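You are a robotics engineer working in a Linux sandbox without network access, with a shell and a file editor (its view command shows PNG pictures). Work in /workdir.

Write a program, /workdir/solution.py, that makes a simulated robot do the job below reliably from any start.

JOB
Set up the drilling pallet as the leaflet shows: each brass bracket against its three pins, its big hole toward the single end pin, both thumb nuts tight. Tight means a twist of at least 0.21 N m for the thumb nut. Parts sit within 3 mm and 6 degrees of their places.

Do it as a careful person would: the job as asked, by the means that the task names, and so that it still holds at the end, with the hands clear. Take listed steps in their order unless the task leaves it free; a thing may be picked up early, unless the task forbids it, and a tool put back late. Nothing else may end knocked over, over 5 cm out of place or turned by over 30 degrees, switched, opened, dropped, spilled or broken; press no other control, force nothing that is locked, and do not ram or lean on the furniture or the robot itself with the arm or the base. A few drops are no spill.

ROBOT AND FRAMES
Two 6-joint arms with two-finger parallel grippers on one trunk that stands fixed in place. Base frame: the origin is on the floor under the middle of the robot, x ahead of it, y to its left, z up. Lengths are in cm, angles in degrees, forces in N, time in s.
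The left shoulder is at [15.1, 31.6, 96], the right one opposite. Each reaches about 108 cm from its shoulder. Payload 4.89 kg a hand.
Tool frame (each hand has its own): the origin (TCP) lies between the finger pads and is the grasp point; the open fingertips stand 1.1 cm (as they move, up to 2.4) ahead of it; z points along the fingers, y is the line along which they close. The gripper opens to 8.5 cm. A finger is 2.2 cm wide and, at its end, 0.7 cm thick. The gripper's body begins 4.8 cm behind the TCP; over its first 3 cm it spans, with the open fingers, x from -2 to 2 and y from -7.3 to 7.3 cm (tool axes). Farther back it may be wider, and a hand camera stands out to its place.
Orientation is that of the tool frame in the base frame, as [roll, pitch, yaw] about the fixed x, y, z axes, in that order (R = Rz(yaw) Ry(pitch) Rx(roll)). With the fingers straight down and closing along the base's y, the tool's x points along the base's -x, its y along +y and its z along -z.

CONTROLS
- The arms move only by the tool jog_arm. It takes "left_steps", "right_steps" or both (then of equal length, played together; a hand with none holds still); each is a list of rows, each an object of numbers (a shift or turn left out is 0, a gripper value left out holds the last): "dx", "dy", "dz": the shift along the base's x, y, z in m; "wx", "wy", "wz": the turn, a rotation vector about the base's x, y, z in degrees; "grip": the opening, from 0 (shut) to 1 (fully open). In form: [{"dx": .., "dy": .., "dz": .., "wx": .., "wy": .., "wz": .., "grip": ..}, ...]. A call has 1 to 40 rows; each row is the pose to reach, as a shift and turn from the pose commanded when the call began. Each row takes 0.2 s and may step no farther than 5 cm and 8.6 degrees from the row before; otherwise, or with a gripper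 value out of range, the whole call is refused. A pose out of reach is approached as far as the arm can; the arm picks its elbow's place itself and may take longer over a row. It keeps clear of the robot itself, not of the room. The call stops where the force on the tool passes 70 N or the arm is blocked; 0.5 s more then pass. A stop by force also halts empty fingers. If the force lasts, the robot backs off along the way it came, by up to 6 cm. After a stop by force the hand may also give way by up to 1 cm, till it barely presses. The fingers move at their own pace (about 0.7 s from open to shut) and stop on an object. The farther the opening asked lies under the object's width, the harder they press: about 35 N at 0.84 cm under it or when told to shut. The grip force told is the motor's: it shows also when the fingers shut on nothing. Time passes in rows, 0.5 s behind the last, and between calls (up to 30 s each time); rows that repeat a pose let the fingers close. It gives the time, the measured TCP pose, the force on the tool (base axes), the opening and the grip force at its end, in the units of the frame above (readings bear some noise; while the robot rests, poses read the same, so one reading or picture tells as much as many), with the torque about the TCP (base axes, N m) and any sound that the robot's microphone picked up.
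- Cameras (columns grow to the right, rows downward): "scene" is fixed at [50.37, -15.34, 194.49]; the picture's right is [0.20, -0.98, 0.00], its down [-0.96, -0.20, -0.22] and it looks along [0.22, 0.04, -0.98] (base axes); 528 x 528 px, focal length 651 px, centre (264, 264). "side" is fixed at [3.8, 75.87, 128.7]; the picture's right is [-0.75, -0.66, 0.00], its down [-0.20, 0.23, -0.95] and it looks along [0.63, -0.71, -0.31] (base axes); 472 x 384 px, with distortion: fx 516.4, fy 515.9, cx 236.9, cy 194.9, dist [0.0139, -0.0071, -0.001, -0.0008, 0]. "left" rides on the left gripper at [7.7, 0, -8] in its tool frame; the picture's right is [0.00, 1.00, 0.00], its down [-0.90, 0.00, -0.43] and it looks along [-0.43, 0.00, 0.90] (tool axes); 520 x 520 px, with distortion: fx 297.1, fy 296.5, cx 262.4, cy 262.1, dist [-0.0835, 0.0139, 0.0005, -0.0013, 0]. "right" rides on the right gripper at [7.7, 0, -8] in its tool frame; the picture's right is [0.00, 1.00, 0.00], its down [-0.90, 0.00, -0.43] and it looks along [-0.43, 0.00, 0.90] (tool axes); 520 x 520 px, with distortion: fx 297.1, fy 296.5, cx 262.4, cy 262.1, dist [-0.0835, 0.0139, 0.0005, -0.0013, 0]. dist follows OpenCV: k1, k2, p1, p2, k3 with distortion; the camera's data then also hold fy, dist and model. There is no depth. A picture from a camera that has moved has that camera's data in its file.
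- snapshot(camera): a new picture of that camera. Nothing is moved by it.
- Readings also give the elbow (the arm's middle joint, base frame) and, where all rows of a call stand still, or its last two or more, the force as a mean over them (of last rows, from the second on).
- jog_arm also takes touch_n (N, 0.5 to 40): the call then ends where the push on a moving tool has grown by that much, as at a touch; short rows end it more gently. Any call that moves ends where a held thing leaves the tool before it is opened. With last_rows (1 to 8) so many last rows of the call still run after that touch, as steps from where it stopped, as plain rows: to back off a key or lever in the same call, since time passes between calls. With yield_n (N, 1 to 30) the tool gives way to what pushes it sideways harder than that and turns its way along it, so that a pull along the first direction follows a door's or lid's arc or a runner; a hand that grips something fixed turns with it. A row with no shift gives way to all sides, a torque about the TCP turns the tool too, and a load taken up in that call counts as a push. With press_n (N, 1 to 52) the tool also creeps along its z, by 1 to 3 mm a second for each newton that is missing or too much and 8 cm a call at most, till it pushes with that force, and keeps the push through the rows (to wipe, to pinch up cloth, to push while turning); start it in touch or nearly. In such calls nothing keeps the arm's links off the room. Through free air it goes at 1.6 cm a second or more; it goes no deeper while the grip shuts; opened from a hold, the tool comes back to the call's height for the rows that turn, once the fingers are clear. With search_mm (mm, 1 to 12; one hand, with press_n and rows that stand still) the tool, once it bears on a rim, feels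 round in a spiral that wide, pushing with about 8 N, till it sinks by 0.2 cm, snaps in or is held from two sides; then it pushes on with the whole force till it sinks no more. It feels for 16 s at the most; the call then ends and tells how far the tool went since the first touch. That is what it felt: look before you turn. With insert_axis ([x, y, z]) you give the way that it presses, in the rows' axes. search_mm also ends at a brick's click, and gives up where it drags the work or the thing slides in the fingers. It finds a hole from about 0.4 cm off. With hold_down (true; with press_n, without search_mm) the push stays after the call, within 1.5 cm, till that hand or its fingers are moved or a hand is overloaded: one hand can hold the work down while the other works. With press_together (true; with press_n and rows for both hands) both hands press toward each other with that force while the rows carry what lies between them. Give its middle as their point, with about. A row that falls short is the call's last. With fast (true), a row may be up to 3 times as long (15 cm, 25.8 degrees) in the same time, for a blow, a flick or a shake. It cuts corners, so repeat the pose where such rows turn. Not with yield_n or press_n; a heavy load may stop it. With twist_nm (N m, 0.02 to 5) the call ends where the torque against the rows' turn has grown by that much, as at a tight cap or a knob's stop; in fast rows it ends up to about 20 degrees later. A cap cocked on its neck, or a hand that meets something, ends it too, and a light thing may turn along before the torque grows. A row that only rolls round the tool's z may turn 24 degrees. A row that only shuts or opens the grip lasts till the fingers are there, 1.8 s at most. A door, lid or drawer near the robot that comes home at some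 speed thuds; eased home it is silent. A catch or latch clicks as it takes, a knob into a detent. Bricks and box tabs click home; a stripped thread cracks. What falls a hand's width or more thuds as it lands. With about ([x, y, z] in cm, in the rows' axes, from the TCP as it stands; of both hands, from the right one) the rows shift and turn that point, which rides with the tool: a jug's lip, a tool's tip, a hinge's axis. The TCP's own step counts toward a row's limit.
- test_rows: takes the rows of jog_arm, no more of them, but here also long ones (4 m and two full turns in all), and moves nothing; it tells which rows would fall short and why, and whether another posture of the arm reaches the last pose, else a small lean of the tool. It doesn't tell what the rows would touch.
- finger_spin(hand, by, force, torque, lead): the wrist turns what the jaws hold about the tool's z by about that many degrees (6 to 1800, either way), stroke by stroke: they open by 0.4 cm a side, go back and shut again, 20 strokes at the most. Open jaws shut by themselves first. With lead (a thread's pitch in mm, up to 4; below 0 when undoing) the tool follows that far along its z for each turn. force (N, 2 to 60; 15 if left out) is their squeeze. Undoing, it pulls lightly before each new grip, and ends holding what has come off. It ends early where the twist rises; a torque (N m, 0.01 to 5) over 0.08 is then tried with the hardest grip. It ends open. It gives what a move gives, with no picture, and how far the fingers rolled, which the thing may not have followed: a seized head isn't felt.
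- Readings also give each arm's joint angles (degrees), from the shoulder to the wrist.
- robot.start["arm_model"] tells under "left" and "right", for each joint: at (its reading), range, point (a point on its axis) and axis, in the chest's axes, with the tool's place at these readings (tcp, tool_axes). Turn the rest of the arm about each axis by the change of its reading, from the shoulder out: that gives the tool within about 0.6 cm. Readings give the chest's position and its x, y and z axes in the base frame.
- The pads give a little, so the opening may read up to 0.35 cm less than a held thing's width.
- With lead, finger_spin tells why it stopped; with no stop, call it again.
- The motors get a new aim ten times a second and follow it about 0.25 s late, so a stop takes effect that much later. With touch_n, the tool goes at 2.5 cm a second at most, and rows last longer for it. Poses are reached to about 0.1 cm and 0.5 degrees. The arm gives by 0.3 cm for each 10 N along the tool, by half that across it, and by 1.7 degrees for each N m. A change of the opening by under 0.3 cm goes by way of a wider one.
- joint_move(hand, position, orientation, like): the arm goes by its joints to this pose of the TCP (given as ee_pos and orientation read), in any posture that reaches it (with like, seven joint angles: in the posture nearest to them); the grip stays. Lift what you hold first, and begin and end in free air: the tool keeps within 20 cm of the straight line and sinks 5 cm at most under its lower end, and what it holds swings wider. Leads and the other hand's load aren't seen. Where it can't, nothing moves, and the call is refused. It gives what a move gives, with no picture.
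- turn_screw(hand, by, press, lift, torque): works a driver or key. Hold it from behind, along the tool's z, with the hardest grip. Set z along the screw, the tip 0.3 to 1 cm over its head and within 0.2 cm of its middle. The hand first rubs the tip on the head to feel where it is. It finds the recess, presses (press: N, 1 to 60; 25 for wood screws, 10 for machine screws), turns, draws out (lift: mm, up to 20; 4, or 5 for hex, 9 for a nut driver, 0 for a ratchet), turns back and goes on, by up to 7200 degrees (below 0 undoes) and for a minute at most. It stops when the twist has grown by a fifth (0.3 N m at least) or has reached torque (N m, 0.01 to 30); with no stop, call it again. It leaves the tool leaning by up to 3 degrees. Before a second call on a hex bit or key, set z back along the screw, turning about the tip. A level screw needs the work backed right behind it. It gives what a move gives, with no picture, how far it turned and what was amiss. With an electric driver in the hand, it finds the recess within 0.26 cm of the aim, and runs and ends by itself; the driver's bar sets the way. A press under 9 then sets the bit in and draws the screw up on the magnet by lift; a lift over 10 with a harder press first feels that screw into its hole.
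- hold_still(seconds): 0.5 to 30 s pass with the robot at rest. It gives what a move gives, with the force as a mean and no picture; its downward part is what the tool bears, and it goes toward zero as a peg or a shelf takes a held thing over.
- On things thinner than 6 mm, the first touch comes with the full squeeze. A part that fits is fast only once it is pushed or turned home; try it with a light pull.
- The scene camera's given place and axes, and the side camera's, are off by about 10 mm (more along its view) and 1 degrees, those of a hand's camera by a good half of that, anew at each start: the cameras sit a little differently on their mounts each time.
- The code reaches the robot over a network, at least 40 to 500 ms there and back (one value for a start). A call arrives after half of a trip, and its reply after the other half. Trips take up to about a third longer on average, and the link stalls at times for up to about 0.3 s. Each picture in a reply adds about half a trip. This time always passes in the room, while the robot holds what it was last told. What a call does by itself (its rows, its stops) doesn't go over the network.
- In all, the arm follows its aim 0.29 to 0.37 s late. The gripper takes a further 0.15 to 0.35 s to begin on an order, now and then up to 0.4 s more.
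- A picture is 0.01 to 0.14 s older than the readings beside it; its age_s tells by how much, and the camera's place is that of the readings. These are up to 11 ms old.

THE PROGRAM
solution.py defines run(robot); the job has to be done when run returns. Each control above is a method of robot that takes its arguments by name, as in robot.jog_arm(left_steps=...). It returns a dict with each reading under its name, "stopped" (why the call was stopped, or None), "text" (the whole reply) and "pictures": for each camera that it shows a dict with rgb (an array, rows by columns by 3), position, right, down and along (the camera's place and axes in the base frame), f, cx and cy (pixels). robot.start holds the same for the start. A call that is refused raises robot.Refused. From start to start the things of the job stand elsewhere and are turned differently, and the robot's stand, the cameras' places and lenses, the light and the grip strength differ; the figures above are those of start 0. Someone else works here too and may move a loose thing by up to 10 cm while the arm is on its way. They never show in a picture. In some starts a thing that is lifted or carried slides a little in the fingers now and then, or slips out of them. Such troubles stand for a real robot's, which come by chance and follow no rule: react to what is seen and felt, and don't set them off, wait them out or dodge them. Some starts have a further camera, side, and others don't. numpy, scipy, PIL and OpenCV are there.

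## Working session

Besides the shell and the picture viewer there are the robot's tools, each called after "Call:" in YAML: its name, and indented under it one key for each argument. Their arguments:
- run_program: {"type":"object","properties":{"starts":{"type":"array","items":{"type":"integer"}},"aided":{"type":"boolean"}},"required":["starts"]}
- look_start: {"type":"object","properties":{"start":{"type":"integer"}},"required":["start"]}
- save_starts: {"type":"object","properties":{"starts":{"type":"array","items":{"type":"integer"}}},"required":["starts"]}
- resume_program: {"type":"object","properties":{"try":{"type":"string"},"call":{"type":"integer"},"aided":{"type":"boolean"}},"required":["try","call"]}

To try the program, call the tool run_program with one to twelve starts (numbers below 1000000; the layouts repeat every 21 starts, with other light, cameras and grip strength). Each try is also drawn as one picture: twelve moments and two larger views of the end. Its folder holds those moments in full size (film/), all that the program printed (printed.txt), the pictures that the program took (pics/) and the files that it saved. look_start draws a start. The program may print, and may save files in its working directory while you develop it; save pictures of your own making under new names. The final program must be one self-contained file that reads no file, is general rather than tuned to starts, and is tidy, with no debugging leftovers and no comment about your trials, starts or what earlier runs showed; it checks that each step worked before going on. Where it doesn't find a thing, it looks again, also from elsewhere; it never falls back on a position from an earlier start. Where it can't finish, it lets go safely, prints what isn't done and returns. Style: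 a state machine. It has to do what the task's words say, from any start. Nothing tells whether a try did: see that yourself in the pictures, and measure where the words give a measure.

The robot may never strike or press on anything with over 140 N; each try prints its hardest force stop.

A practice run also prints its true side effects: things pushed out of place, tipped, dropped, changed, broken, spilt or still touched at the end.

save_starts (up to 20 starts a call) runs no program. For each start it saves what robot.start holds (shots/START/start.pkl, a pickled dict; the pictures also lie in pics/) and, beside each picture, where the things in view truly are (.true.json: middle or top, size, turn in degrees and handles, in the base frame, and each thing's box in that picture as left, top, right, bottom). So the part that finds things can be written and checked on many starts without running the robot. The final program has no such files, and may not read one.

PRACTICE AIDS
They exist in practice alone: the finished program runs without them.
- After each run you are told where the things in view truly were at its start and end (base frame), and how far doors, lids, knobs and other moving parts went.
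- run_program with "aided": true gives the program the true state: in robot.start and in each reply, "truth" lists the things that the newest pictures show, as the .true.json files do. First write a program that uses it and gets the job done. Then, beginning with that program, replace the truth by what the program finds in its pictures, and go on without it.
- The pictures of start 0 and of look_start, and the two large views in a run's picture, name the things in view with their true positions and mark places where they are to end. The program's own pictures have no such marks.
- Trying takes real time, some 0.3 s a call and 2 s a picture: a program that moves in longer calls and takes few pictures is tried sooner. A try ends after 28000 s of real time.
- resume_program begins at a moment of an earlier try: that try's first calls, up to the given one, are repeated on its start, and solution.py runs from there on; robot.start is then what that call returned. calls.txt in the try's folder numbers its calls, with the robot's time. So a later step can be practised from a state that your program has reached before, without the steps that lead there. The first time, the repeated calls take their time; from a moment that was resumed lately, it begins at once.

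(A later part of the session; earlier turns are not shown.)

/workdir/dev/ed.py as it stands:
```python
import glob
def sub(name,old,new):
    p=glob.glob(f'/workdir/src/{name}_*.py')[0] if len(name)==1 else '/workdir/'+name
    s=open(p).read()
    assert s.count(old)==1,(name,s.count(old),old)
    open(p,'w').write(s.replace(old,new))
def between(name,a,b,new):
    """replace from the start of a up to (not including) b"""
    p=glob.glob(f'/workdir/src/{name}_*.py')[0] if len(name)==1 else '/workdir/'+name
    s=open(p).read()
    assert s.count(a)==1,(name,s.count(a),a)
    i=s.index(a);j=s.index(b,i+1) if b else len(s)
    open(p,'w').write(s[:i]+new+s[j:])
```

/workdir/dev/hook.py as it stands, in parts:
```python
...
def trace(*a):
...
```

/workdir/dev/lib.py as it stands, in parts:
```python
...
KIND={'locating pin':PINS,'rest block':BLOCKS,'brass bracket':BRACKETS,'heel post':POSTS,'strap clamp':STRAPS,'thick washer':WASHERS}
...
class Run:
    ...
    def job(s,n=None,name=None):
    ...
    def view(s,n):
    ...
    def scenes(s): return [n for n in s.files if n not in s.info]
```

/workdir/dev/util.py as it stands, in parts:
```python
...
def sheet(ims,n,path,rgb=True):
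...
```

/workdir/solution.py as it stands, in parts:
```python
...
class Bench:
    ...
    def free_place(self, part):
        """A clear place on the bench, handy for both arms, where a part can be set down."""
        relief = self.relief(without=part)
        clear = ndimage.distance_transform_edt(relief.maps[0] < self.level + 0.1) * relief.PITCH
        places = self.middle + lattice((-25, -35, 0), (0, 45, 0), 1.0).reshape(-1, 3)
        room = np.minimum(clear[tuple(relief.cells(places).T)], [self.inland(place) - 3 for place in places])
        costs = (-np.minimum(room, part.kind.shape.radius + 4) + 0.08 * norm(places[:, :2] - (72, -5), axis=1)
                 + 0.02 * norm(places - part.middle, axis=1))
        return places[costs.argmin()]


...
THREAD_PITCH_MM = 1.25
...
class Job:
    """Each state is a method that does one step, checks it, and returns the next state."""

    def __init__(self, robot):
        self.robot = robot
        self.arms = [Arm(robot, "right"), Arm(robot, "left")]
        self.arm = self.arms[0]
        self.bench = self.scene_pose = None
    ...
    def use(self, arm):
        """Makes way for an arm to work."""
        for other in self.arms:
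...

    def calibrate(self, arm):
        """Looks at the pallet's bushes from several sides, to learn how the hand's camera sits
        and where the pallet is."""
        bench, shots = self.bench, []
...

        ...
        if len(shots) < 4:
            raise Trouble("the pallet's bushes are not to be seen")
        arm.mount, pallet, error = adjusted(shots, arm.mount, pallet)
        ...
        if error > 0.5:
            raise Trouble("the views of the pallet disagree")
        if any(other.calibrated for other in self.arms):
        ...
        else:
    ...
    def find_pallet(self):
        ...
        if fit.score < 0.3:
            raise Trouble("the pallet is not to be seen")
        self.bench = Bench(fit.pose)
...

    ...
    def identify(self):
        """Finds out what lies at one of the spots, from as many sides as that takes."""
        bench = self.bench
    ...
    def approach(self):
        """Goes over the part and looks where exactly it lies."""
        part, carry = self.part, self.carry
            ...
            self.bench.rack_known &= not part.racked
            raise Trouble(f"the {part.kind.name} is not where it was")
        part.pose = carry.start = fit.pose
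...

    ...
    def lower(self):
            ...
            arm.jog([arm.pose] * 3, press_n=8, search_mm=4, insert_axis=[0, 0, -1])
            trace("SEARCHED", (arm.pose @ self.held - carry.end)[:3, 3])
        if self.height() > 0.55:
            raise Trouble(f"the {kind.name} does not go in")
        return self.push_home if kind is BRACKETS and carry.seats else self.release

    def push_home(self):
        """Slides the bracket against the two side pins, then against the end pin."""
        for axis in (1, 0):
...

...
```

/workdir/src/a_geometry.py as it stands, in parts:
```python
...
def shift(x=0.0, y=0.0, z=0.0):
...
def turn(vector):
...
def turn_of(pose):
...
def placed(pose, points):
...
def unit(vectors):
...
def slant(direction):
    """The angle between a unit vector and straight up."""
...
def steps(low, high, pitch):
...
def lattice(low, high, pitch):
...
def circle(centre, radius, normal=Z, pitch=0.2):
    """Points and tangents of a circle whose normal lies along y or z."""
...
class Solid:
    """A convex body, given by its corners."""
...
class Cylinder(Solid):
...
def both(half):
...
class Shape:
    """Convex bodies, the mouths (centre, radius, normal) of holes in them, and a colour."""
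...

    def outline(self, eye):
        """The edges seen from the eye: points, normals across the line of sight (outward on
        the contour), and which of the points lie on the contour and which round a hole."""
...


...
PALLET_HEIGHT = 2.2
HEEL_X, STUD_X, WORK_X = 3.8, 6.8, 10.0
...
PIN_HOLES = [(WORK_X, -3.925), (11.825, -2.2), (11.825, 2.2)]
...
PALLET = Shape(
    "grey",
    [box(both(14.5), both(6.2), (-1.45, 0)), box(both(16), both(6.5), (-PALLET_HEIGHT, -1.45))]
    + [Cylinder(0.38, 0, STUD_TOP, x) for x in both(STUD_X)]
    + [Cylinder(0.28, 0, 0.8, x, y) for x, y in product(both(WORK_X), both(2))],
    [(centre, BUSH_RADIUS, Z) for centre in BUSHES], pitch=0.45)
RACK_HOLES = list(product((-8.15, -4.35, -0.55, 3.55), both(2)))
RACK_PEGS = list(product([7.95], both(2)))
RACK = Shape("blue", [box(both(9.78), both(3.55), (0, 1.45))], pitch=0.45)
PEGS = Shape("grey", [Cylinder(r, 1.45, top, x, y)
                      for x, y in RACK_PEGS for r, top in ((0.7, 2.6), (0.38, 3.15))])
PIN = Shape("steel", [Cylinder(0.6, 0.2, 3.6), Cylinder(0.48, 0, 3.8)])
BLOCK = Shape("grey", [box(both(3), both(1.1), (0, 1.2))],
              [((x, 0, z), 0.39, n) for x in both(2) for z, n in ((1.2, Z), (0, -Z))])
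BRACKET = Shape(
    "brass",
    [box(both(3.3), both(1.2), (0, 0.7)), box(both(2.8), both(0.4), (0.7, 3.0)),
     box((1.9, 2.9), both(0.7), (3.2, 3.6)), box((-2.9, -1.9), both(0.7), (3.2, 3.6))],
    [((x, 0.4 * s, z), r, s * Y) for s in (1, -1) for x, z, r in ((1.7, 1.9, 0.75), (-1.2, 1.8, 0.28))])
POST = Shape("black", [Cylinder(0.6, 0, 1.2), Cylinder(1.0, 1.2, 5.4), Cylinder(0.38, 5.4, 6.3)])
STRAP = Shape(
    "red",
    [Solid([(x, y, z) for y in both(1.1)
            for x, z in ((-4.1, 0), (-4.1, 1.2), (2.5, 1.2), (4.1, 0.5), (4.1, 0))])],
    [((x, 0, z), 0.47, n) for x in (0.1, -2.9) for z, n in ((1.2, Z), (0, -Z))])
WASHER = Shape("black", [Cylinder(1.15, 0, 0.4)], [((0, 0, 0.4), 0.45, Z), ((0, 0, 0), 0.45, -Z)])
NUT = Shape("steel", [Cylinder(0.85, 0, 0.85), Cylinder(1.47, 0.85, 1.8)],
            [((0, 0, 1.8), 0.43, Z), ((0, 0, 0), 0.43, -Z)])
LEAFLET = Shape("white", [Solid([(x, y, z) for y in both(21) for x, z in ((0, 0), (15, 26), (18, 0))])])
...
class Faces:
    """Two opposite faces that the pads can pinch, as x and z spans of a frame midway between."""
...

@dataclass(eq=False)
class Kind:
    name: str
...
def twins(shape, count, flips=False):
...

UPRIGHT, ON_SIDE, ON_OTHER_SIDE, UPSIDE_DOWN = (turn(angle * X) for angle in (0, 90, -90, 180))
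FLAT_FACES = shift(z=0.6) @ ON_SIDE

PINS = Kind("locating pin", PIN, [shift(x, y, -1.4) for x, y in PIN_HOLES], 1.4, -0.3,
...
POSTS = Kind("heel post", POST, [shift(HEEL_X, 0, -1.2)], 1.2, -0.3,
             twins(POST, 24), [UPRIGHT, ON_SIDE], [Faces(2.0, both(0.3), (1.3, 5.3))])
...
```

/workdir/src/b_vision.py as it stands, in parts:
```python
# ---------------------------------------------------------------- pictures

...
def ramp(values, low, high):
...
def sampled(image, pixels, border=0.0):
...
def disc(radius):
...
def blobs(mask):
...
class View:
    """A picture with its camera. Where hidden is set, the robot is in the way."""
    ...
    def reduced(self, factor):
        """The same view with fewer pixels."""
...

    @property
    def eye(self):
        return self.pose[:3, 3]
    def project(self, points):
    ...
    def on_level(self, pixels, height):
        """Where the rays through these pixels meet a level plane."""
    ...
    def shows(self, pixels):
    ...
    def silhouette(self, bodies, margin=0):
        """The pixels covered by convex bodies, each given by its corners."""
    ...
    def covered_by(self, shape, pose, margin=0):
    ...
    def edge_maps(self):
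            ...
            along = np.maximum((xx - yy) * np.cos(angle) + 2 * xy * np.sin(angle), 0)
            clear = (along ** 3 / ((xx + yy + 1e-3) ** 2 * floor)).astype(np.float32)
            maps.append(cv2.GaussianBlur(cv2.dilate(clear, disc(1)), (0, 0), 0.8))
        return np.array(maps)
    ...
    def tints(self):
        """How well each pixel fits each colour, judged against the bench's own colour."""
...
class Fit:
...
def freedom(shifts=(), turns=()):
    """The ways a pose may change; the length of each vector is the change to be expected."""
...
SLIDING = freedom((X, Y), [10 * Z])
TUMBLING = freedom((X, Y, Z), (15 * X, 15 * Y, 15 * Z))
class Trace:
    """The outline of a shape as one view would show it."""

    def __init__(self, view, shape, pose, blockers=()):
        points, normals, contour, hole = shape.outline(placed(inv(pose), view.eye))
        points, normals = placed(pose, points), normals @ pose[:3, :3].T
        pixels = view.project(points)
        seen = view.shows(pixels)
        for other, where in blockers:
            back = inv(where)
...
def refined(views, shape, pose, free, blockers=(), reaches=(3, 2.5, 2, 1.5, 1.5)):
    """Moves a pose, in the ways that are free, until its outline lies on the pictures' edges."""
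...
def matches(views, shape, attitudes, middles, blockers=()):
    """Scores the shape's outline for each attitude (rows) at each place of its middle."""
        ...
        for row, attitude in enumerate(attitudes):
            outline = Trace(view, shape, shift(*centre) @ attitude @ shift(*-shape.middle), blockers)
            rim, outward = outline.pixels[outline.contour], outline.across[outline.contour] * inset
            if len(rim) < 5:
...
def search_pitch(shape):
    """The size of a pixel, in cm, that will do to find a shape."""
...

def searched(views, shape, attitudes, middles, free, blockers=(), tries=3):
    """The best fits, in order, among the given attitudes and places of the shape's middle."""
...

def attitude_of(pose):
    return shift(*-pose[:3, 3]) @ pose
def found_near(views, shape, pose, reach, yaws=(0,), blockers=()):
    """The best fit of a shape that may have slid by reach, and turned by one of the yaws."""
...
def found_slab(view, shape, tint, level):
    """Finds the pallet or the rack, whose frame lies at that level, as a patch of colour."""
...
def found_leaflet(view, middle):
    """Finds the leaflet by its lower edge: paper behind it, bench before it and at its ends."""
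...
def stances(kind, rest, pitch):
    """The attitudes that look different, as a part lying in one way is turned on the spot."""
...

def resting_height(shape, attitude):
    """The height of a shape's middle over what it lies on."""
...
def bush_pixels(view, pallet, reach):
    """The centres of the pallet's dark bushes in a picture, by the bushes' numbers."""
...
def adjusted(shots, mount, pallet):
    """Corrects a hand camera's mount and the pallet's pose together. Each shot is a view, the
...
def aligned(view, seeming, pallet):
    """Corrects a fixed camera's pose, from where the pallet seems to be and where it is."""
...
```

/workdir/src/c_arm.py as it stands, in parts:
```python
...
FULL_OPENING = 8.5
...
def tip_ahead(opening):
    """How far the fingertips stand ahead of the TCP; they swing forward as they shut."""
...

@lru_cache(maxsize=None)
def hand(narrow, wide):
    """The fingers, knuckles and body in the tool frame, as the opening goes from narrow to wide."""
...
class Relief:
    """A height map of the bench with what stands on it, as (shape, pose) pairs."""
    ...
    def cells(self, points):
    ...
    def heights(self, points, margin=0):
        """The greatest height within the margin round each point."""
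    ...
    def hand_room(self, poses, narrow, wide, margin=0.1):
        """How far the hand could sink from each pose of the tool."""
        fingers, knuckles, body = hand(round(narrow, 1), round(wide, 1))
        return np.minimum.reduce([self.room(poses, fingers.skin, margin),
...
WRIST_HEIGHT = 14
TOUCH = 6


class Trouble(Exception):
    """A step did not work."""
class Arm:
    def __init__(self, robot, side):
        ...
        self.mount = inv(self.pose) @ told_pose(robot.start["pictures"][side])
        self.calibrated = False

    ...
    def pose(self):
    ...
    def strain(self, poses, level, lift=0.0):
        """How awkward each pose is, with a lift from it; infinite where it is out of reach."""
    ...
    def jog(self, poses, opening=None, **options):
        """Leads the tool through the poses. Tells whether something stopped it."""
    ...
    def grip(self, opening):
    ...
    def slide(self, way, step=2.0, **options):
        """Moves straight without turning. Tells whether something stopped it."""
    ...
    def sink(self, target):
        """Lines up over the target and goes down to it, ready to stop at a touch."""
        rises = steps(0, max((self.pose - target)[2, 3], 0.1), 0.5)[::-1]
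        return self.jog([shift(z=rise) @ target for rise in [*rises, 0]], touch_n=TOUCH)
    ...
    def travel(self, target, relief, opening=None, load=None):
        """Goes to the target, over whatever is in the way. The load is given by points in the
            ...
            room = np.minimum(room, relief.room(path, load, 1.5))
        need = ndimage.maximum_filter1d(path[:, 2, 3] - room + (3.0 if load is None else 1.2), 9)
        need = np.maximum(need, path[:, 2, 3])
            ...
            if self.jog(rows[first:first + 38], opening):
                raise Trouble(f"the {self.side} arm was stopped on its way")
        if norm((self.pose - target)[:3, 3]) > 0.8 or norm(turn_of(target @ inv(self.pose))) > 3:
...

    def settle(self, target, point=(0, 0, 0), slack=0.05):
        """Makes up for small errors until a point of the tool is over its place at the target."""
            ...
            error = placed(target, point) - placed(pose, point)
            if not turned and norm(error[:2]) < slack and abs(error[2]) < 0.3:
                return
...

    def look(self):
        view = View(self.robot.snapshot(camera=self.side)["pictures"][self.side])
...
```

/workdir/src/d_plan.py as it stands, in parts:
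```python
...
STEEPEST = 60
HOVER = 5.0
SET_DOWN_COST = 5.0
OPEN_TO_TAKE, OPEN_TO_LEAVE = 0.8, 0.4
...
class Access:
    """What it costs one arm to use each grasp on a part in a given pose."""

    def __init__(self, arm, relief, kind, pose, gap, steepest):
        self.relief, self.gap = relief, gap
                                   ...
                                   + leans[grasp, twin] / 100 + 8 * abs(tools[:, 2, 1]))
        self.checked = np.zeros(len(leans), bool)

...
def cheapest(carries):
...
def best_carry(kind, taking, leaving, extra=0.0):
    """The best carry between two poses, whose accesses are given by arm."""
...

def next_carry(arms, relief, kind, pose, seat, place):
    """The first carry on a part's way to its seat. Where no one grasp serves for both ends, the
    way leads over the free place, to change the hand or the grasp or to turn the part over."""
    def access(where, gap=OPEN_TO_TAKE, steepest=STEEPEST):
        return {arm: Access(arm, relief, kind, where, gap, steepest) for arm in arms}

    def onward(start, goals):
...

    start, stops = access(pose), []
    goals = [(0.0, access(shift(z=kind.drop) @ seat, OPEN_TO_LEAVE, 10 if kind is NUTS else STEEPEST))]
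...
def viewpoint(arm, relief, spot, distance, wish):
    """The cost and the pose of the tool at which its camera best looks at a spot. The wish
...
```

```bash
cd /workdir/dev && python3 - <<'EOF'
from ed import *
between('b','def found_in_hand','def found_slab','''def found_in_hand(view, shape, pose, tool, blockers):
    """The pose of a held part, which may have slid down and turned between the pads."""
    across, closing = tool[:3, 0], tool[:3, 1]
    kept = refined([view], shape, pose, freedom((0.05 * across, 0.05 * closing), [Z]), blockers)
    middles = placed(pose, shape.middle) + lattice((-0.2, -1.8), (0.2, 0), 0.1).reshape(-1, 2) @ [across, Z]
    attitudes = [turn(pitch * closing) @ attitude_of(pose) for pitch in (-12, -6, 0, 6, 12)]
    free = freedom((0.05 * across, 0.05 * closing, 0.2 * Z), (X, Y, Z))
    slid = searched([view], shape, attitudes, middles, free, blockers)[0]
    return kept, slid


''')
EOF
cat > t_hand.py <<'EOF'
from lib import *
cv2.setNumThreads(1)
def true_near(R,n,kind,mid):
    tr=R.info[n]['truth']
    if not tr: return None
    th=tr if isinstance(tr,list) else tr.get('things',[])
    th=[t for t in th if KIND.get(t['name']) is kind]
    return min(th,key=lambda t:norm(t['centre']-mid),default=None)
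if __name__=='__main__':
  ims=[];out=[]
  for a in sys.argv[1:]:
    R=Run(*map(int,a.split(':')))
    for n,name in R.states:
        if name!='lower' or n not in R.info: continue
        j=R.job(n,name);i=R.info[n];j0=R.job(n,'bring');p=i['tool']@j0.held;k=j.part.kind;m=placed(p,k.shape.middle)
        t=true_near(R,n,k,m);v=R.view(n);v.hidden[:]=0;w=j.carry.width+0.1
        kept,slid=found_in_hand(v,k.shape,p,i['tool'],[(hand(w,w)[0],i['tool'])])
        ax=np.array([unit(i['tool'][:3,0]*(1,1,0)),Z]).T
        d=lambda f:(placed(f.pose,k.shape.middle)-m)@ax
        out.append((k.name,f"{k.name[:7]} {a} {n} T{((t['centre']-m)@ax).round(1) if t else ''} {t and t['tilt']} | {d(kept)[0]:.2f} {kept.edges:.2f} | {d(slid).round(2)} t{slant(slid.pose[:3,2]):.0f} {slid.edges:.2f}"))
  for _,l in sorted(out,key=lambda o:o[0]): print(l)
EOF
python3 t_hand.py 11:0 11:3 13:0 13:1 13:3 13:13
```

```text
bracket 13:0 166 T[ 0.  -0.1] 0 | 0.01 0.81 | [-0.1  -0.22] t1 0.81
bracket 13:0 182 T[-0.  0.] 0 | -0.02 0.80 | [-0.13 -0.26] t0 0.80
bracket 13:1 206 T[-0.1 -0. ] 0 | -0.04 0.87 | [-0.11 -0.11] t0 0.86
bracket 13:1 218 T[ 0.2 -0. ] 0 | -0.03 0.78 | [-0.14 -0.33] t1 0.81
bracket 13:1 234 T[ 0.1 -0.1] 0 | 0.10 0.87 | [-0.06 -0.41] t1 0.84
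bracket 13:3 184 T[-0.1 -0. ] 1 | 0.01 0.90 | [-0.08 -0.14] t1 0.92
bracket 13:3 200 T[ 0. -0.] 0 | -0.01 0.89 | [-0.09 -0.15] t1 0.91
heel po 13:0 198 T[ 0.2 -1.5] 0 | 0.05 0.40 | [ 0.02 -1.68] t0 0.77
heel po 13:0 209 T[ 0.  -0.1] 1 | -0.04 0.68 | [-0.2  -0.24] t4 0.60
heel po 13:1 251 T[ 0.2 -0. ] 0 | 0.02 0.65 | [-0.22 -0.17] t3 0.69
heel po 13:1 267 T[ 0.2 -0.1] 0 | 0.02 0.58 | [-0.23 -0.2 ] t3 0.73
heel po 13:3 215 T[ 0.2 -0. ] 1 | 0.00 0.65 | [-0.21 -0.2 ] t3 0.73
heel po 13:3 227 T[ 0.1 -0. ] 1 | -0.01 0.56 | [-0.26 -0.2 ] t3 0.67
locatin 11:0 27 T[-0.2 -0.7] 0 | -0.01 0.42 | [-0.08 -1.79] t4 0.68
locatin 11:3 27 T[-0.1  0. ] 0 | -0.05 0.68 | [-0.2  -0.21] t1 0.73
locatin 11:3 39 T[-0.1  0. ] 1 | -0.06 0.72 | [-0.27 -0.26] t4 0.78
locatin 11:3 54 T[-0.1 -1.1] 4 | 0.01 0.39 | [-0.21 -0.84] t12 0.56
locatin 13:0 40 T[ 0.  -0.1] 1 | 0.04 0.67 | [-0.2  -0.16] t6 0.72
locatin 13:0 51 T[-0.1 -0.1] 1 | -0.02 0.70 | [-0.18 -0.07] t0 0.69
locatin 13:0 63 T[-0.  0.] 1 | 0.01 0.68 | [-0.19 -0.16] t6 0.69
locatin 13:0 86 T[ 0.1 -0. ] 0 | 0.04 0.77 | [-0.24 -0.23] t5 0.85
locatin 13:0 102 T[-0. -0.] 0 | 0.04 0.70 | [-0.19 -0.22] t1 0.72
locatin 13:1 28 T[0.1 0. ] 0 | 0.01 0.66 | [-0.21 -0.09] t6 0.67
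locatin 13:1 40 T[ 0. -0.] 1 | 0.05 0.73 | [ 0.04 -1.8 ] t2 0.61
locatin 13:1 73 T[0. 0.] 0 | 0.00 0.74 | [-0.19 -0.32] t1 0.77
locatin 13:1 88 T[ 0. -0.] 0 | 0.01 0.70 | [-0.24 -0.36] t4 0.81
locatin 13:1 101 T[ 0.1 -0.1] 1 | 0.06 0.72 | [-0.26 -0.47] t5 0.73
locatin 13:1 126 T[-0. -0.] 0 | 0.04 0.78 | [-0.17 -0.31] t2 0.80
locatin 13:3 26 T[ 0. -0.] 0 | 0.04 0.77 | [-0.14 -0.6 ] t13 0.80
locatin 13:3 42 T[-0. -0.] 0 | 0.02 0.73 | [-0.25 -0.4 ] t4 0.85
locatin 13:3 55 T[-0.1  0. ] 0 | -0.01 0.65 | [-0.23 -0.09] t11 0.71
locatin 13:3 73 T[ 0.1 -0.1] 0 | 0.07 0.73 | [-0.22 -0.45] t5 0.80
locatin 13:3 86 T[ 0.1 -0.1] 0 | 0.05 0.67 | [-0.24 -0.37] t5 0.73
locatin 13:3 112 T[ 0.1 -0. ] 1 | 0.06 0.72 | [-0.08 -0.88] t12 0.72
locatin 13:13 67 T[ 0. -0.] 0 | 0.09 0.61 | [-0.1  -1.81] t1 0.60
locatin 13:13 80 T[ 0.1 -0. ] 1 | 0.05 0.56 | [-0.23 -0.34] t5 0.61
locatin 13:13 96 T[-0.2 -0. ] 12 | -0.00 0.56 | [-0.2 -0. ] t12 0.65
locatin 13:13 136 T[ 0. -0.] 0 | 0.02 0.62 | [-0.19 -0.28] t1 0.71
locatin 13:13 171 T[0.1 0. ] 1 | -0.02 0.71 | [-0.23 -0.16] t6 0.68
locatin 13:13 206 T[ 0.8 -0.9] 32 | 0.00 0.41 | [-0.23  0.13] t12 0.58
locatin 13:13 247 T[ 0.  -0.1] 180 | 0.01 0.70 | [0.2  0.22] t7 0.80
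locatin 13:13 258 T[0.1 0. ] 180 | 0.03 0.63 | [-0.2  -0.18] t6 0.72
rest bl 13:0 132 T[ 0. -0.] 0 | 0.05 0.73 | [-0.2  -0.13] t1 0.86
rest bl 13:0 149 T[ 0.1 -0. ] 0 | 0.03 0.72 | [-0.17 -0.14] t0 0.83
rest bl 13:1 142 T[ 0.1 -0. ] 0 | 0.04 0.70 | [-0.2  -0.17] t0 0.86
rest bl 13:1 180 T[ 0. -0.] 0 | 0.01 0.84 | [-0.15 -0.21] t0 0.90
rest bl 13:1 191 T[0. 0.] 0 | 0.03 0.84 | [-0.19 -0.16] t1 0.94
rest bl 13:3 142 T[-0.  -0.1] 0 | 0.01 0.76 | [-0.2  -0.11] t0 0.84
rest bl 13:3 159 T[0. 0.] 0 | -0.01 0.76 | [-0.23 -0.09] t0 0.87
rest bl 13:3 170 T[-0. -0.] 0 | -0.00 0.76 | [-0.21 -0.12] t0 0.89
strap c 13:0 220 T[ 0. -0.] 0 | 0.01 0.74 | [-0.21 -0.12] t0 0.86
strap c 13:0 231 T[-0.  0.] 0 | -0.03 0.80 | [-0.13 -0.23] t1 0.88
strap c 13:1 280 T[0. 0.] 0 | 0.01 0.83 | [-0.18 -0.24] t1 0.88
strap c 13:1 292 T[-0.  -0.1] 1 | 0.00 0.80 | [-0.09 -0.26] t1 0.94
strap c 13:3 239 T[ 0. -0.] 1 | -0.02 0.78 | [-0.15 -0.27] t1 0.89
strap c 13:3 255 T[ 0. -0.] 1 | -0.01 0.75 | [-0.13 -0.2 ] t0 0.91
thumb n 13:1 351 T None | 0.04 0.63 | [-0.25 -0.37] t1 0.82
thumb n 13:1 372 T None | 0.02 0.56 | [-0.19 -0.29] t3 0.80
thumb n 13:3 307 T None | 0.00 0.64 | [-0.24 -0.35] t1 0.81
thumb n 13:3 327 T None | 0.02 0.56 | [-0.19 -0.33] t3 0.85
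washer 13:1 308 T[-0. -0.] 1 | 0.01 0.56 | [-0.31 -0.26] t2 0.75
washer 13:1 323 T[-0.1 -0. ] 1 | -0.03 0.50 | [-0.29 -0.18] t1 0.80
washer 13:3 266 T[0. 0.] 4 | -0.05 0.69 | [-0.22 -0.09] t1 0.70
washer 13:3 279 T[-0.  0.] 3 | 0.02 0.65 | [-0.28 -0.22] t2 0.77
```

```bash
cd /workdir/dev && cat > t_aim.py <<'EOF'
from lib import *
from t_hand import true_near
from collections import defaultdict
D=defaultdict(list)
posts={f'{a}_{b}_{c}_{r}':Shape("black", [Cylinder(0.6, c, a),Cylinder(0.45,0,1), Cylinder(1.0, a, b), Cylinder(r, b, 6.3)]) for a,b,c,r in((1.3,5.5,.01,.38),(1.3,5.5,.2,.38),(1.4,5.5,.2,.38),(1.4,5.5,.25,.3),(1.4,5.45,.25,.38))}
for r,s in ((13,0),(13,3),(13,1)):
    R=Run(r,s)
    for n,name in R.states:
        if n not in R.info or name!='take': continue
        j=R.job(n,name);p=j.carry.start;k=j.part.kind;t=true_near(R,n,k,placed(p,k.shape.middle))
        if not t: continue
        u=unit((R.info[n]['pose'][:3,3]-t['centre'])*(1,1,0))
        d=placed(p,k.shape.middle)-t['centre'];D[k.name].append((d@u,np.cross(u,d)[2],d[2]))
        if k is POSTS:
            v=R.view(n)
            for nm,sh in posts.items():
                f=found_near([v],sh,p,0.4);d=placed(f.pose,sh.middle)-t['centre'];D[nm].append((d@u,np.cross(u,d)[2],f.edges))
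for k,E in D.items(): print(k,len(E),np.mean(E,0),np.std(E,0))
EOF
python3 t_aim.py; ./lg 13 13 25 40 200 | grep -v '  \.' | head; grep socket ../runs/013_start13/log.txt | head -20 | awk '{print $1,$3,$4,$(NF-4),$(NF-2)}' | tr '\n' ';'
```

```text
locating pin 20 [-0.016 -0.003  0.025] [0.049 0.032 0.002]
rest block 12 [-0.047  0.005  0.024] [0.034 0.037 0.002]
bracket 7 [-0.031 -0.02   0.025] [0.075 0.022 0.002]
heel post 6 [-0.151  0.002  0.075] [0.066 0.038 0.002]
1.3_5.5_0.01_0.38 6 [-0.132  0.     0.724] [0.051 0.037 0.027]
1.3_5.5_0.2_0.38 6 [-0.055  0.017  0.657] [0.088 0.048 0.039]
1.4_5.5_0.2_0.38 6 [-0.038  0.006  0.7  ] [0.055 0.046 0.055]
1.4_5.5_0.25_0.3 6 [0.024 0.021 0.703] [0.034 0.044 0.068]
1.4_5.45_0.25_0.38 6 [0.015 0.019 0.684] [0.036 0.045 0.098]
strap clamp 6 [-0.005 -0.02   0.025] [0.033 0.049 0.002]
washer 4 [-0.012 -0.028  0.023] [0.045 0.018 0.001]
 25 71s !! TROUBLE the right arm was stopped on its way
 32 83s spot [88.26 34.48 75.01] 0 None <(0.00,0.00,0.00 y0.0 t0.0) e0.00 h0.00 c0.00 v0.00 S0.00>
15 socket locating e0.82 c0.59;15 socket locating e0.73 c0.44;15 socket locating e0.83 c0.62;15 socket locating e0.72 c0.37;15 socket locating e0.71 c0.57;15 socket locating e0.71 c0.36;15 socket locating e0.14 c0.04;15 socket locating e0.10 c0.11;15 socket washer e0.81 c0.70;15 socket washer e0.66 c0.67;109 socket locating e0.15 c0.14;109 socket locating e0.69 c0.42;109 socket locating e0.12 c0.10;109 socket locating e0.73 c0.37;109 socket locating e0.74 c0.49;109 socket locating e0.14 c0.15;109 socket locating e0.13 c0.13;109 socket locating e0.09 c0.16;109 socket washer e0.84 c0.72;109 socket washer e0.69 c0.70;
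```

```bash
cd /workdir/dev && ./lg 13 13 | grep -e spot -e CARRY | awk '$1>30 && $1<245' | grep -v 'S0\.[0-3]' | cut -c1-150; cat > t.py <<'EOF'
from lib import *
R=Run(13,13);ims=[]
for n in (R.scenes()[1],26,30): ims.append(R.view(n).rgb.astype(np.uint8))
R=Run(13,0)
print(R.scenes());ims.append(R.view(R.scenes()[2]).rgb.astype(np.uint8))
sheet(ims,4,'/workdir/v/a.png')
EOF
python3 t.py
```

```text
 60 159s CARRY locating pin right 0.76 True 1.20 (74.81,13.61,74.41 y-0.2 t0.0) (82.30,-23.33,74.81 y75.0 t0.0) lean 180.0 180.0
 73 193s CARRY locating pin right 0.89 True 1.20 (78.59,13.64,74.41 y-0.2 t0.0) (86.70,-23.33,74.81 y-75.0 t0.0) lean 175.0 175.0
 90 232s CARRY locating pin right 2.01 True 1.20 (82.41,17.56,74.41 y-0.2 t0.0) (80.58,-21.51,74.81 y-15.0 t0.0) lean 165.0 165.0
128 334s CARRY locating pin right 0.84 True 1.20 (81.44,7.16,74.41 y-6.2 t0.0) (80.58,-21.51,74.81 y-15.0 t0.0) lean 180.0 180.0
164 436s CARRY locating pin right 0.78 True 1.20 (78.10,11.56,74.41 y-6.2 t0.0) (80.58,-21.51,74.81 y-15.0 t0.0) lean 180.0 180.0
193 524s spot [74.47 34.33 75.01] 2 locating pin <(78.71,35.20,74.01 y-0.0 t0.0) e0.45 h0.00 c0.86 v1.00 S0.45>
199 542s CARRY locating pin right 0.68 True 1.20 (74.31,12.01,74.41 y-6.2 t0.0) (80.58,-21.51,74.81 y-15.0 t0.0) lean 180.0 180.0
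221 612s spot [ 78.25 -31.71  75.01] 2 locating pin <(77.49,-33.61,74.61 y154.9 t90.0) e0.78 h0.00 c0.85 v1.00 S0.78>
240 662s spot [74.47 34.33 75.01] 3 locating pin <(76.35,39.26,74.61 y9.3 t90.0) e0.47 h0.00 c0.65 v1.00 S0.42>
240 662s CARRY locating pin right 14.09 False 1.20 (77.49,-33.61,74.61 y154.9 t90.0) (71.49,-6.51,74.01 y150.0 t0.0) lean 135.0 135.0
[3, 33, 124, 143, 160, 176, 192]
```

View /workdir/v/a.png

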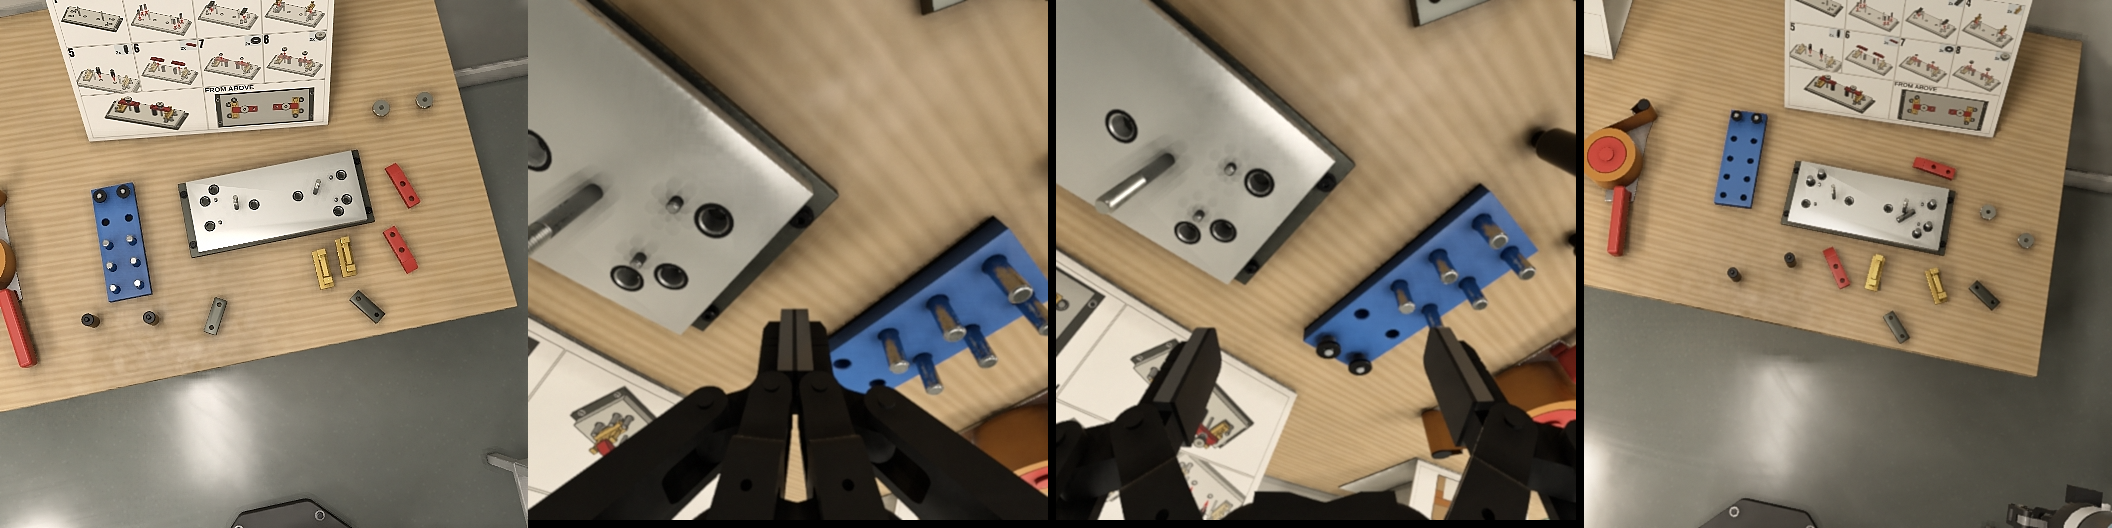

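```bash
cd /workdir && cp -r src /tmp/src_013 && cd dev && python3 - <<'EOF'
from ed import *
# ---- geometry
sub('a','POST = Shape("black", [Cylinder(0.6, 0, 1.2), Cylinder(1.0, 1.2, 5.4), Cylinder(0.38, 5.4, 6.3)])',
 'POST = Shape("black", [Cylinder(0.45, 0, 1), Cylinder(0.6, 0.25, 1.4), Cylinder(1.0, 1.4, 5.5),\n                       Cylinder(0.32, 5.5, 6.3)])')
sub('a','''    def outline(self, eye):
''','''    def contains(self, points, depth):
        return np.any([(points @ solid.planes[:, :3].T + solid.planes[:, 3]).max(1) < -depth
                       for solid in self.solids], axis=0)

    def outline(self, eye):
''')
between('a','FLAT_FACES = shift',None,'''

def flat_faces(height, xs, ys, cost):
    """The foot and the top of a part."""
    return Faces(height, xs, ys, shift(z=height / 2) @ ON_SIDE, cost)


def end_faces(length, ys, zs, cost):
    return Faces(length, ys, zs, turn(90 * Z), cost)


PINS = Kind("locating pin", PIN, [shift(x, y, -1.4) for x, y in PIN_HOLES], 1.4, -0.3,
            twins(PIN, 24, True), [UPRIGHT, ON_SIDE],
            [Faces(1.2, both(0.3), (0.2, 3.6)), flat_faces(3.8, both(0.35), both(0.35), 2.0)])
BLOCKS = Kind("rest block", BLOCK, [shift(WORK_X) @ turn(90 * Z)], 0.8, 0.55,
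              twins(BLOCK, 2, True), [UPRIGHT, ON_SIDE, ON_END],
              [Faces(2.2, both(3), (0, 1.2)), end_faces(6.0, both(1.1), (0, 1.2), 1.5),
               flat_faces(1.2, both(3), both(1.1), 1.0)])
BRACKETS = Kind("bracket", BRACKET, [shift(WORK_X + 0.05, -0.05, 1.2) @ turn(-90 * Z)], 1.2, 0.0,
                twins(BRACKET, 1), [UPRIGHT, turn(100 * X), turn(-100 * X), UPSIDE_DOWN],
                [Faces(0.8, both(2.8), (0.7, 3.0)), Faces(2.4, both(3.3), (0, 0.7), cost=2.0),
                 end_faces(6.6, both(1.2), (0, 0.7), 2.0)])
POSTS = Kind("heel post", POST, [shift(HEEL_X, 0, -1.3)], 1.3, -0.3,
             twins(POST, 24), [UPRIGHT, ON_SIDE],
             [Faces(2.0, both(0.3), (1.5, 5.4)), flat_faces(6.3, both(0.3), both(0.3), 3.0)])
STRAPS = Kind("strap clamp", STRAP, [shift(STUD_X - 0.1, 0, 4.2)], 2.3, 0.0,
              twins(STRAP, 1), [UPRIGHT, ON_SIDE, ON_OTHER_SIDE, UPSIDE_DOWN, ON_END],
              [Faces(2.2, (-4.1, 3.0), (0, 1.2)), flat_faces(1.2, (-4.1, 2.5), both(1.1), 1.0),
               end_faces(8.2, both(1.1), (0, 0.5), 6.0)])
WASHERS = Kind("washer", WASHER, [shift(STUD_X, 0, 5.4)], 1.1, 0.5,
               twins(WASHER, 24, True), [UPRIGHT],
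               [Faces(2.3, both(0.3), (0, 0.4)), flat_faces(0.4, both(0.8), both(0.8), 3.0)])
NUTS = Kind("thumb nut", NUT, [shift(STUD_X, 0, 5.8)], 0.7, 0.0,
            twins(NUT, 24), [UPRIGHT, UPSIDE_DOWN, ON_SIDE, turn(36 * X)],
            [Faces(2.94, both(0.3), (0.85, 1.8)), flat_faces(1.8, both(0.6), both(0.6), 2.0)])
LEAFLET_ORDER = [PINS, BLOCKS, BRACKETS, POSTS, STRAPS, WASHERS, NUTS]


''')
sub('a','''for angle in (0, 90, -90, 180))
''','''for angle in (0, 90, -90, 180))
ON_END = turn(-90 * Y)
''')
# ---- vision
between('b','def found_in_hand','def found_slab','')
sub('b','''    @property
    def eye(self):''','''    def without(self, things):
        """The same view, blind to the edges of these things, given as (shape, pose)."""
        view = View(self.picture)
        view.pose, view.hidden = self.pose, self.hidden.copy()
        for shape, pose in things:
            outline = Trace(self, shape, pose, things)
            strokes = outline.across[:, ::-1] * (1, -1) * max(shape.radius / 30, 0.1) * self.scale(pose[:3, 3])
            ends = np.stack([outline.pixels - strokes, outline.pixels + strokes], 1)
            cv2.polylines(view.hidden, np.round(ends * 8).astype(np.int32), False, 1, 3, shift=3)
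        return view

    @property
    def eye(self):''')
sub('b','''            clear = (along ** 3 / ((xx + yy + 1e-3) ** 2 * floor)).astype(np.float32)
''','''            clear = (along ** 3 / ((xx + yy + 1e-3) ** 2 * floor)).astype(np.float32) * (self.hidden < 0.2)
''')
sub('b','''    def __init__(self, view, shape, pose, blockers=()):
        points,''','''    def __init__(self, view, shape, pose, blockers=(), whole=False):
        points,''')
sub('b','seen = view.shows(pixels)\n','seen = view.shows(pixels) | whole\n')
sub('b','shift(*-shape.middle), blockers)\n            rim,','shift(*-shape.middle), blockers, whole=True)\n            rim,')
between('b','def searched(','def attitude_of','''def coarse_views(views, shape, place):
    return [view.reduced(round(view.scale(place) * search_pitch(shape))) for view in views]


def searched(views, shape, attitudes, middles, free, blockers=(), tries=3):
    """The best fits, in order, among the given attitudes and places of the shape's middle."""
    coarse = coarse_views(views, shape, middles[0])
    scores = matches(coarse, shape, attitudes, middles, blockers if free is SLIDING else ())
    fits = []
    for row in np.argsort(-scores.max(1))[:tries]:
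        middle = middles[scores[row].argmax()]
        near = middles[norm(middles - middle, axis=1) < 0.5]
        middle = near[matches(coarse, shape, [attitudes[row]], near, blockers).argmax()]
        pose = shift(*middle) @ attitudes[row] @ shift(*-shape.middle)
        pose = refined(coarse, shape, pose, free, blockers, (2.5, 2, 1.5)).pose
        fits.append(refined(views, shape, pose, free, blockers))
    return sorted(fits, key=lambda fit: -fit.score)


''')
sub('b','''def resting_height(''','''def leanings(kind, attitude):
    """The attitudes that look different, as a part is tipped from this one in any direction."""
    found, known = [], np.zeros((0, 4, 4))
    tips = [(0, 0)] + [(tip, way) for tip, pitch in ((12, 60), (24, 30), (38, 30), (52, 30)) for way in range(0, 360, pitch)]
    for (tip, way), yaw in product(tips, (0, -10, 10)):
        leaning = turn(tip * turn(way * Z)[:3, 0]) @ turn(yaw * Z) @ attitude
        if np.all(norm(known - leaning, axis=(1, 2)) > 0.23):
            found.append(leaning)
            known = np.vstack([known, [leaning @ attitude_of(twin) for twin in kind.twins]])
    return found


def resting_height(''')
# ---- arm
sub('c','''hand(round(narrow, 1), round(wide, 1))''','''hand(round(narrow, 1), round(min(wide, FULL_OPENING), 1))''')
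sub('c','''    def settle(self, target, point=(0, 0, 0), slack=0.05):''','''    def settle(self, target, point=(0, 0, 0), slack=0.05, sag=0.3):''')
sub('c','abs(error[2]) < 0.3:','abs(error[2]) < sag:')
sub('c','''    def look(self):''','''    def spin(self, angle, torque):
        """Screws on what is between the fingers. Tells whether the twist rose to the torque."""
        self.reply = self.robot.finger_spin(hand=self.side, by=angle, force=20, torque=torque,
                                            lead=float(np.copysign(THREAD_PITCH_MM, angle)))
        return "rose to the torque" in (self.reply["stopped"] or "")

    def look(self):''')
sub('c','TOUCH = 6\n','TOUCH = 6\nTHREAD_PITCH_MM = 1.25\n')
# ---- plan
sub('d','def __init__(self, arm, relief, kind, pose, gap, steepest):','def __init__(self, arm, relief, kind, pose, gap=OPEN_TO_TAKE, steepest=STEEPEST, failed=()):')
sub('d','''        self.checked = np''','''        for tool in failed:
            self.costs[grasp, twin] += 3 * ramp(norm((tools - tool) * (1, 1, 1, 0.3), axis=(1, 2)), 0.8, 0.2)
        self.checked = np''')
sub('d','def next_carry(arms, relief, kind, pose, seat, place):','def next_carry(arms, relief, kind, pose, seat, place, failed):')
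sub('d','''to turn the part over."""
    def access(where, gap=OPEN_TO_TAKE, steepest=STEEPEST):
        return {arm: Access(arm, relief, kind, where, gap, steepest) for arm in arms}''','''to turn the part over.
    Poses of the tool in which a grasp has failed are shunned."""
    def access(where, *limits, **options):
        return {arm: Access(arm, relief, kind, where, *limits, **options) for arm in arms}''')
sub('d','access(pose), []','access(pose, failed=failed), []')
EOF
cat > ../src/e_bench.py <<'EOF'
# ---------------------------------------------------------------- what is known of the bench

CLUTTER_HEIGHT = 9
SURE = 0.5  # the score from which a fit is believed
IN_PLACE = 0.35
AREA_HALF, TILE_HALF = 9, 3


def apart(shape, pose, other):
    """The farthest that a point of a shape lies from where it would be in the other pose."""
    return norm(placed(pose, shape.corners) - placed(other, shape.corners), axis=1).max()


def best_of(fits):
    return max(fits, key=lambda fit: fit.score, default=Fit(shift()))


@dataclass(eq=False)
class Part:
    kind: Kind
    pose: np.ndarray
    racked: bool = False

    @property
    def middle(self):
        return placed(self.pose, self.kind.shape.middle)


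@dataclass(eq=False)
class Seat:
    kind: Kind
    place: np.ndarray  # in the pallet's frame
    filled: bool = False


@dataclass(eq=False)
class Spot:
    """Something not recognised, between an eye and an outline on the bench."""
    eye: np.ndarray
    outline: np.ndarray
    large: bool = False
    looks: int = 0

    @property
    def middle(self):
        outline = self.at(1)
        return (outline.min(0) + outline.max(0)) / 2

    @property
    def shape(self):
        """The room that it may take up."""
        return Shape("grey", [Solid(np.vstack([self.outline, self.at(CLUTTER_HEIGHT)]))])

    def at(self, height):
        return self.outline + (self.eye - self.outline) * height / (self.eye - self.outline[0])[2]

    def places(self, height, pitch):
        outline = self.at(height)
        margin = np.array([0.7, 0.7, 0])
        return lattice(outline.min(0) - margin, outline.max(0) + margin, pitch)[:, :, 0].reshape(-1, 3)


class Bench:
    def __init__(self, pallet):
        self.pallet = pallet
        self.rack = self.leaflet = self.outline = None
        self.rack_known, self.pallet_known = False, True
        self.parts = []
        self.spots, self.clutter = [], []  # the spots still to be looked at, and the others
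        self.areas = []  # the places still to be searched for a missing part
        self.seats = [Seat(kind, turn(station * Z) @ place)
                      for kind in LEAFLET_ORDER for station in (0, 180) for place in kind.seats]

    @property
    def level(self):
        return self.pallet[2, 3] - PALLET_HEIGHT

    @property
    def middle(self):
        return self.pallet[:3, 3] - PALLET_HEIGHT * Z

    @property
    def stations(self):
        return list(placed(self.pallet, [(x, 0, 0) for x in both(AREA_HALF)]))

    @property
    def open_seats(self):
        return [seat for seat in self.seats if not seat.filled]

    def things(self, without=None):
        """The shapes and poses of all known things."""
        things = [(PALLET, self.pallet), (RACK, self.rack), (PEGS, self.rack), (LEAFLET, self.leaflet)]
        things += [(seat.kind.shape, self.pallet @ seat.place)
                   for seat in self.seats if seat.filled and seat is not without]
        things += [(part.kind.shape, part.pose) for part in self.parts if part is not without]
        return [(shape, pose) for shape, pose in things if pose is not None]

    def around(self, place, without=None, reach=6):
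        """The things that may hide something at this place."""
        return [(shape, pose) for shape, pose in self.things(without)
                if norm((placed(pose, shape.middle) - place)[:2]) < shape.radius + reach]

    def relief(self, without=None):
        unknown = [(spot.shape, shift()) for spot in self.spots + self.clutter if spot is not without]
        return Relief(self.middle, self.level, self.things(without) + unknown)

    def missing(self):
        """The kinds of which more parts are needed than are known to lie anywhere."""
        return [kind for kind in LEAFLET_ORDER
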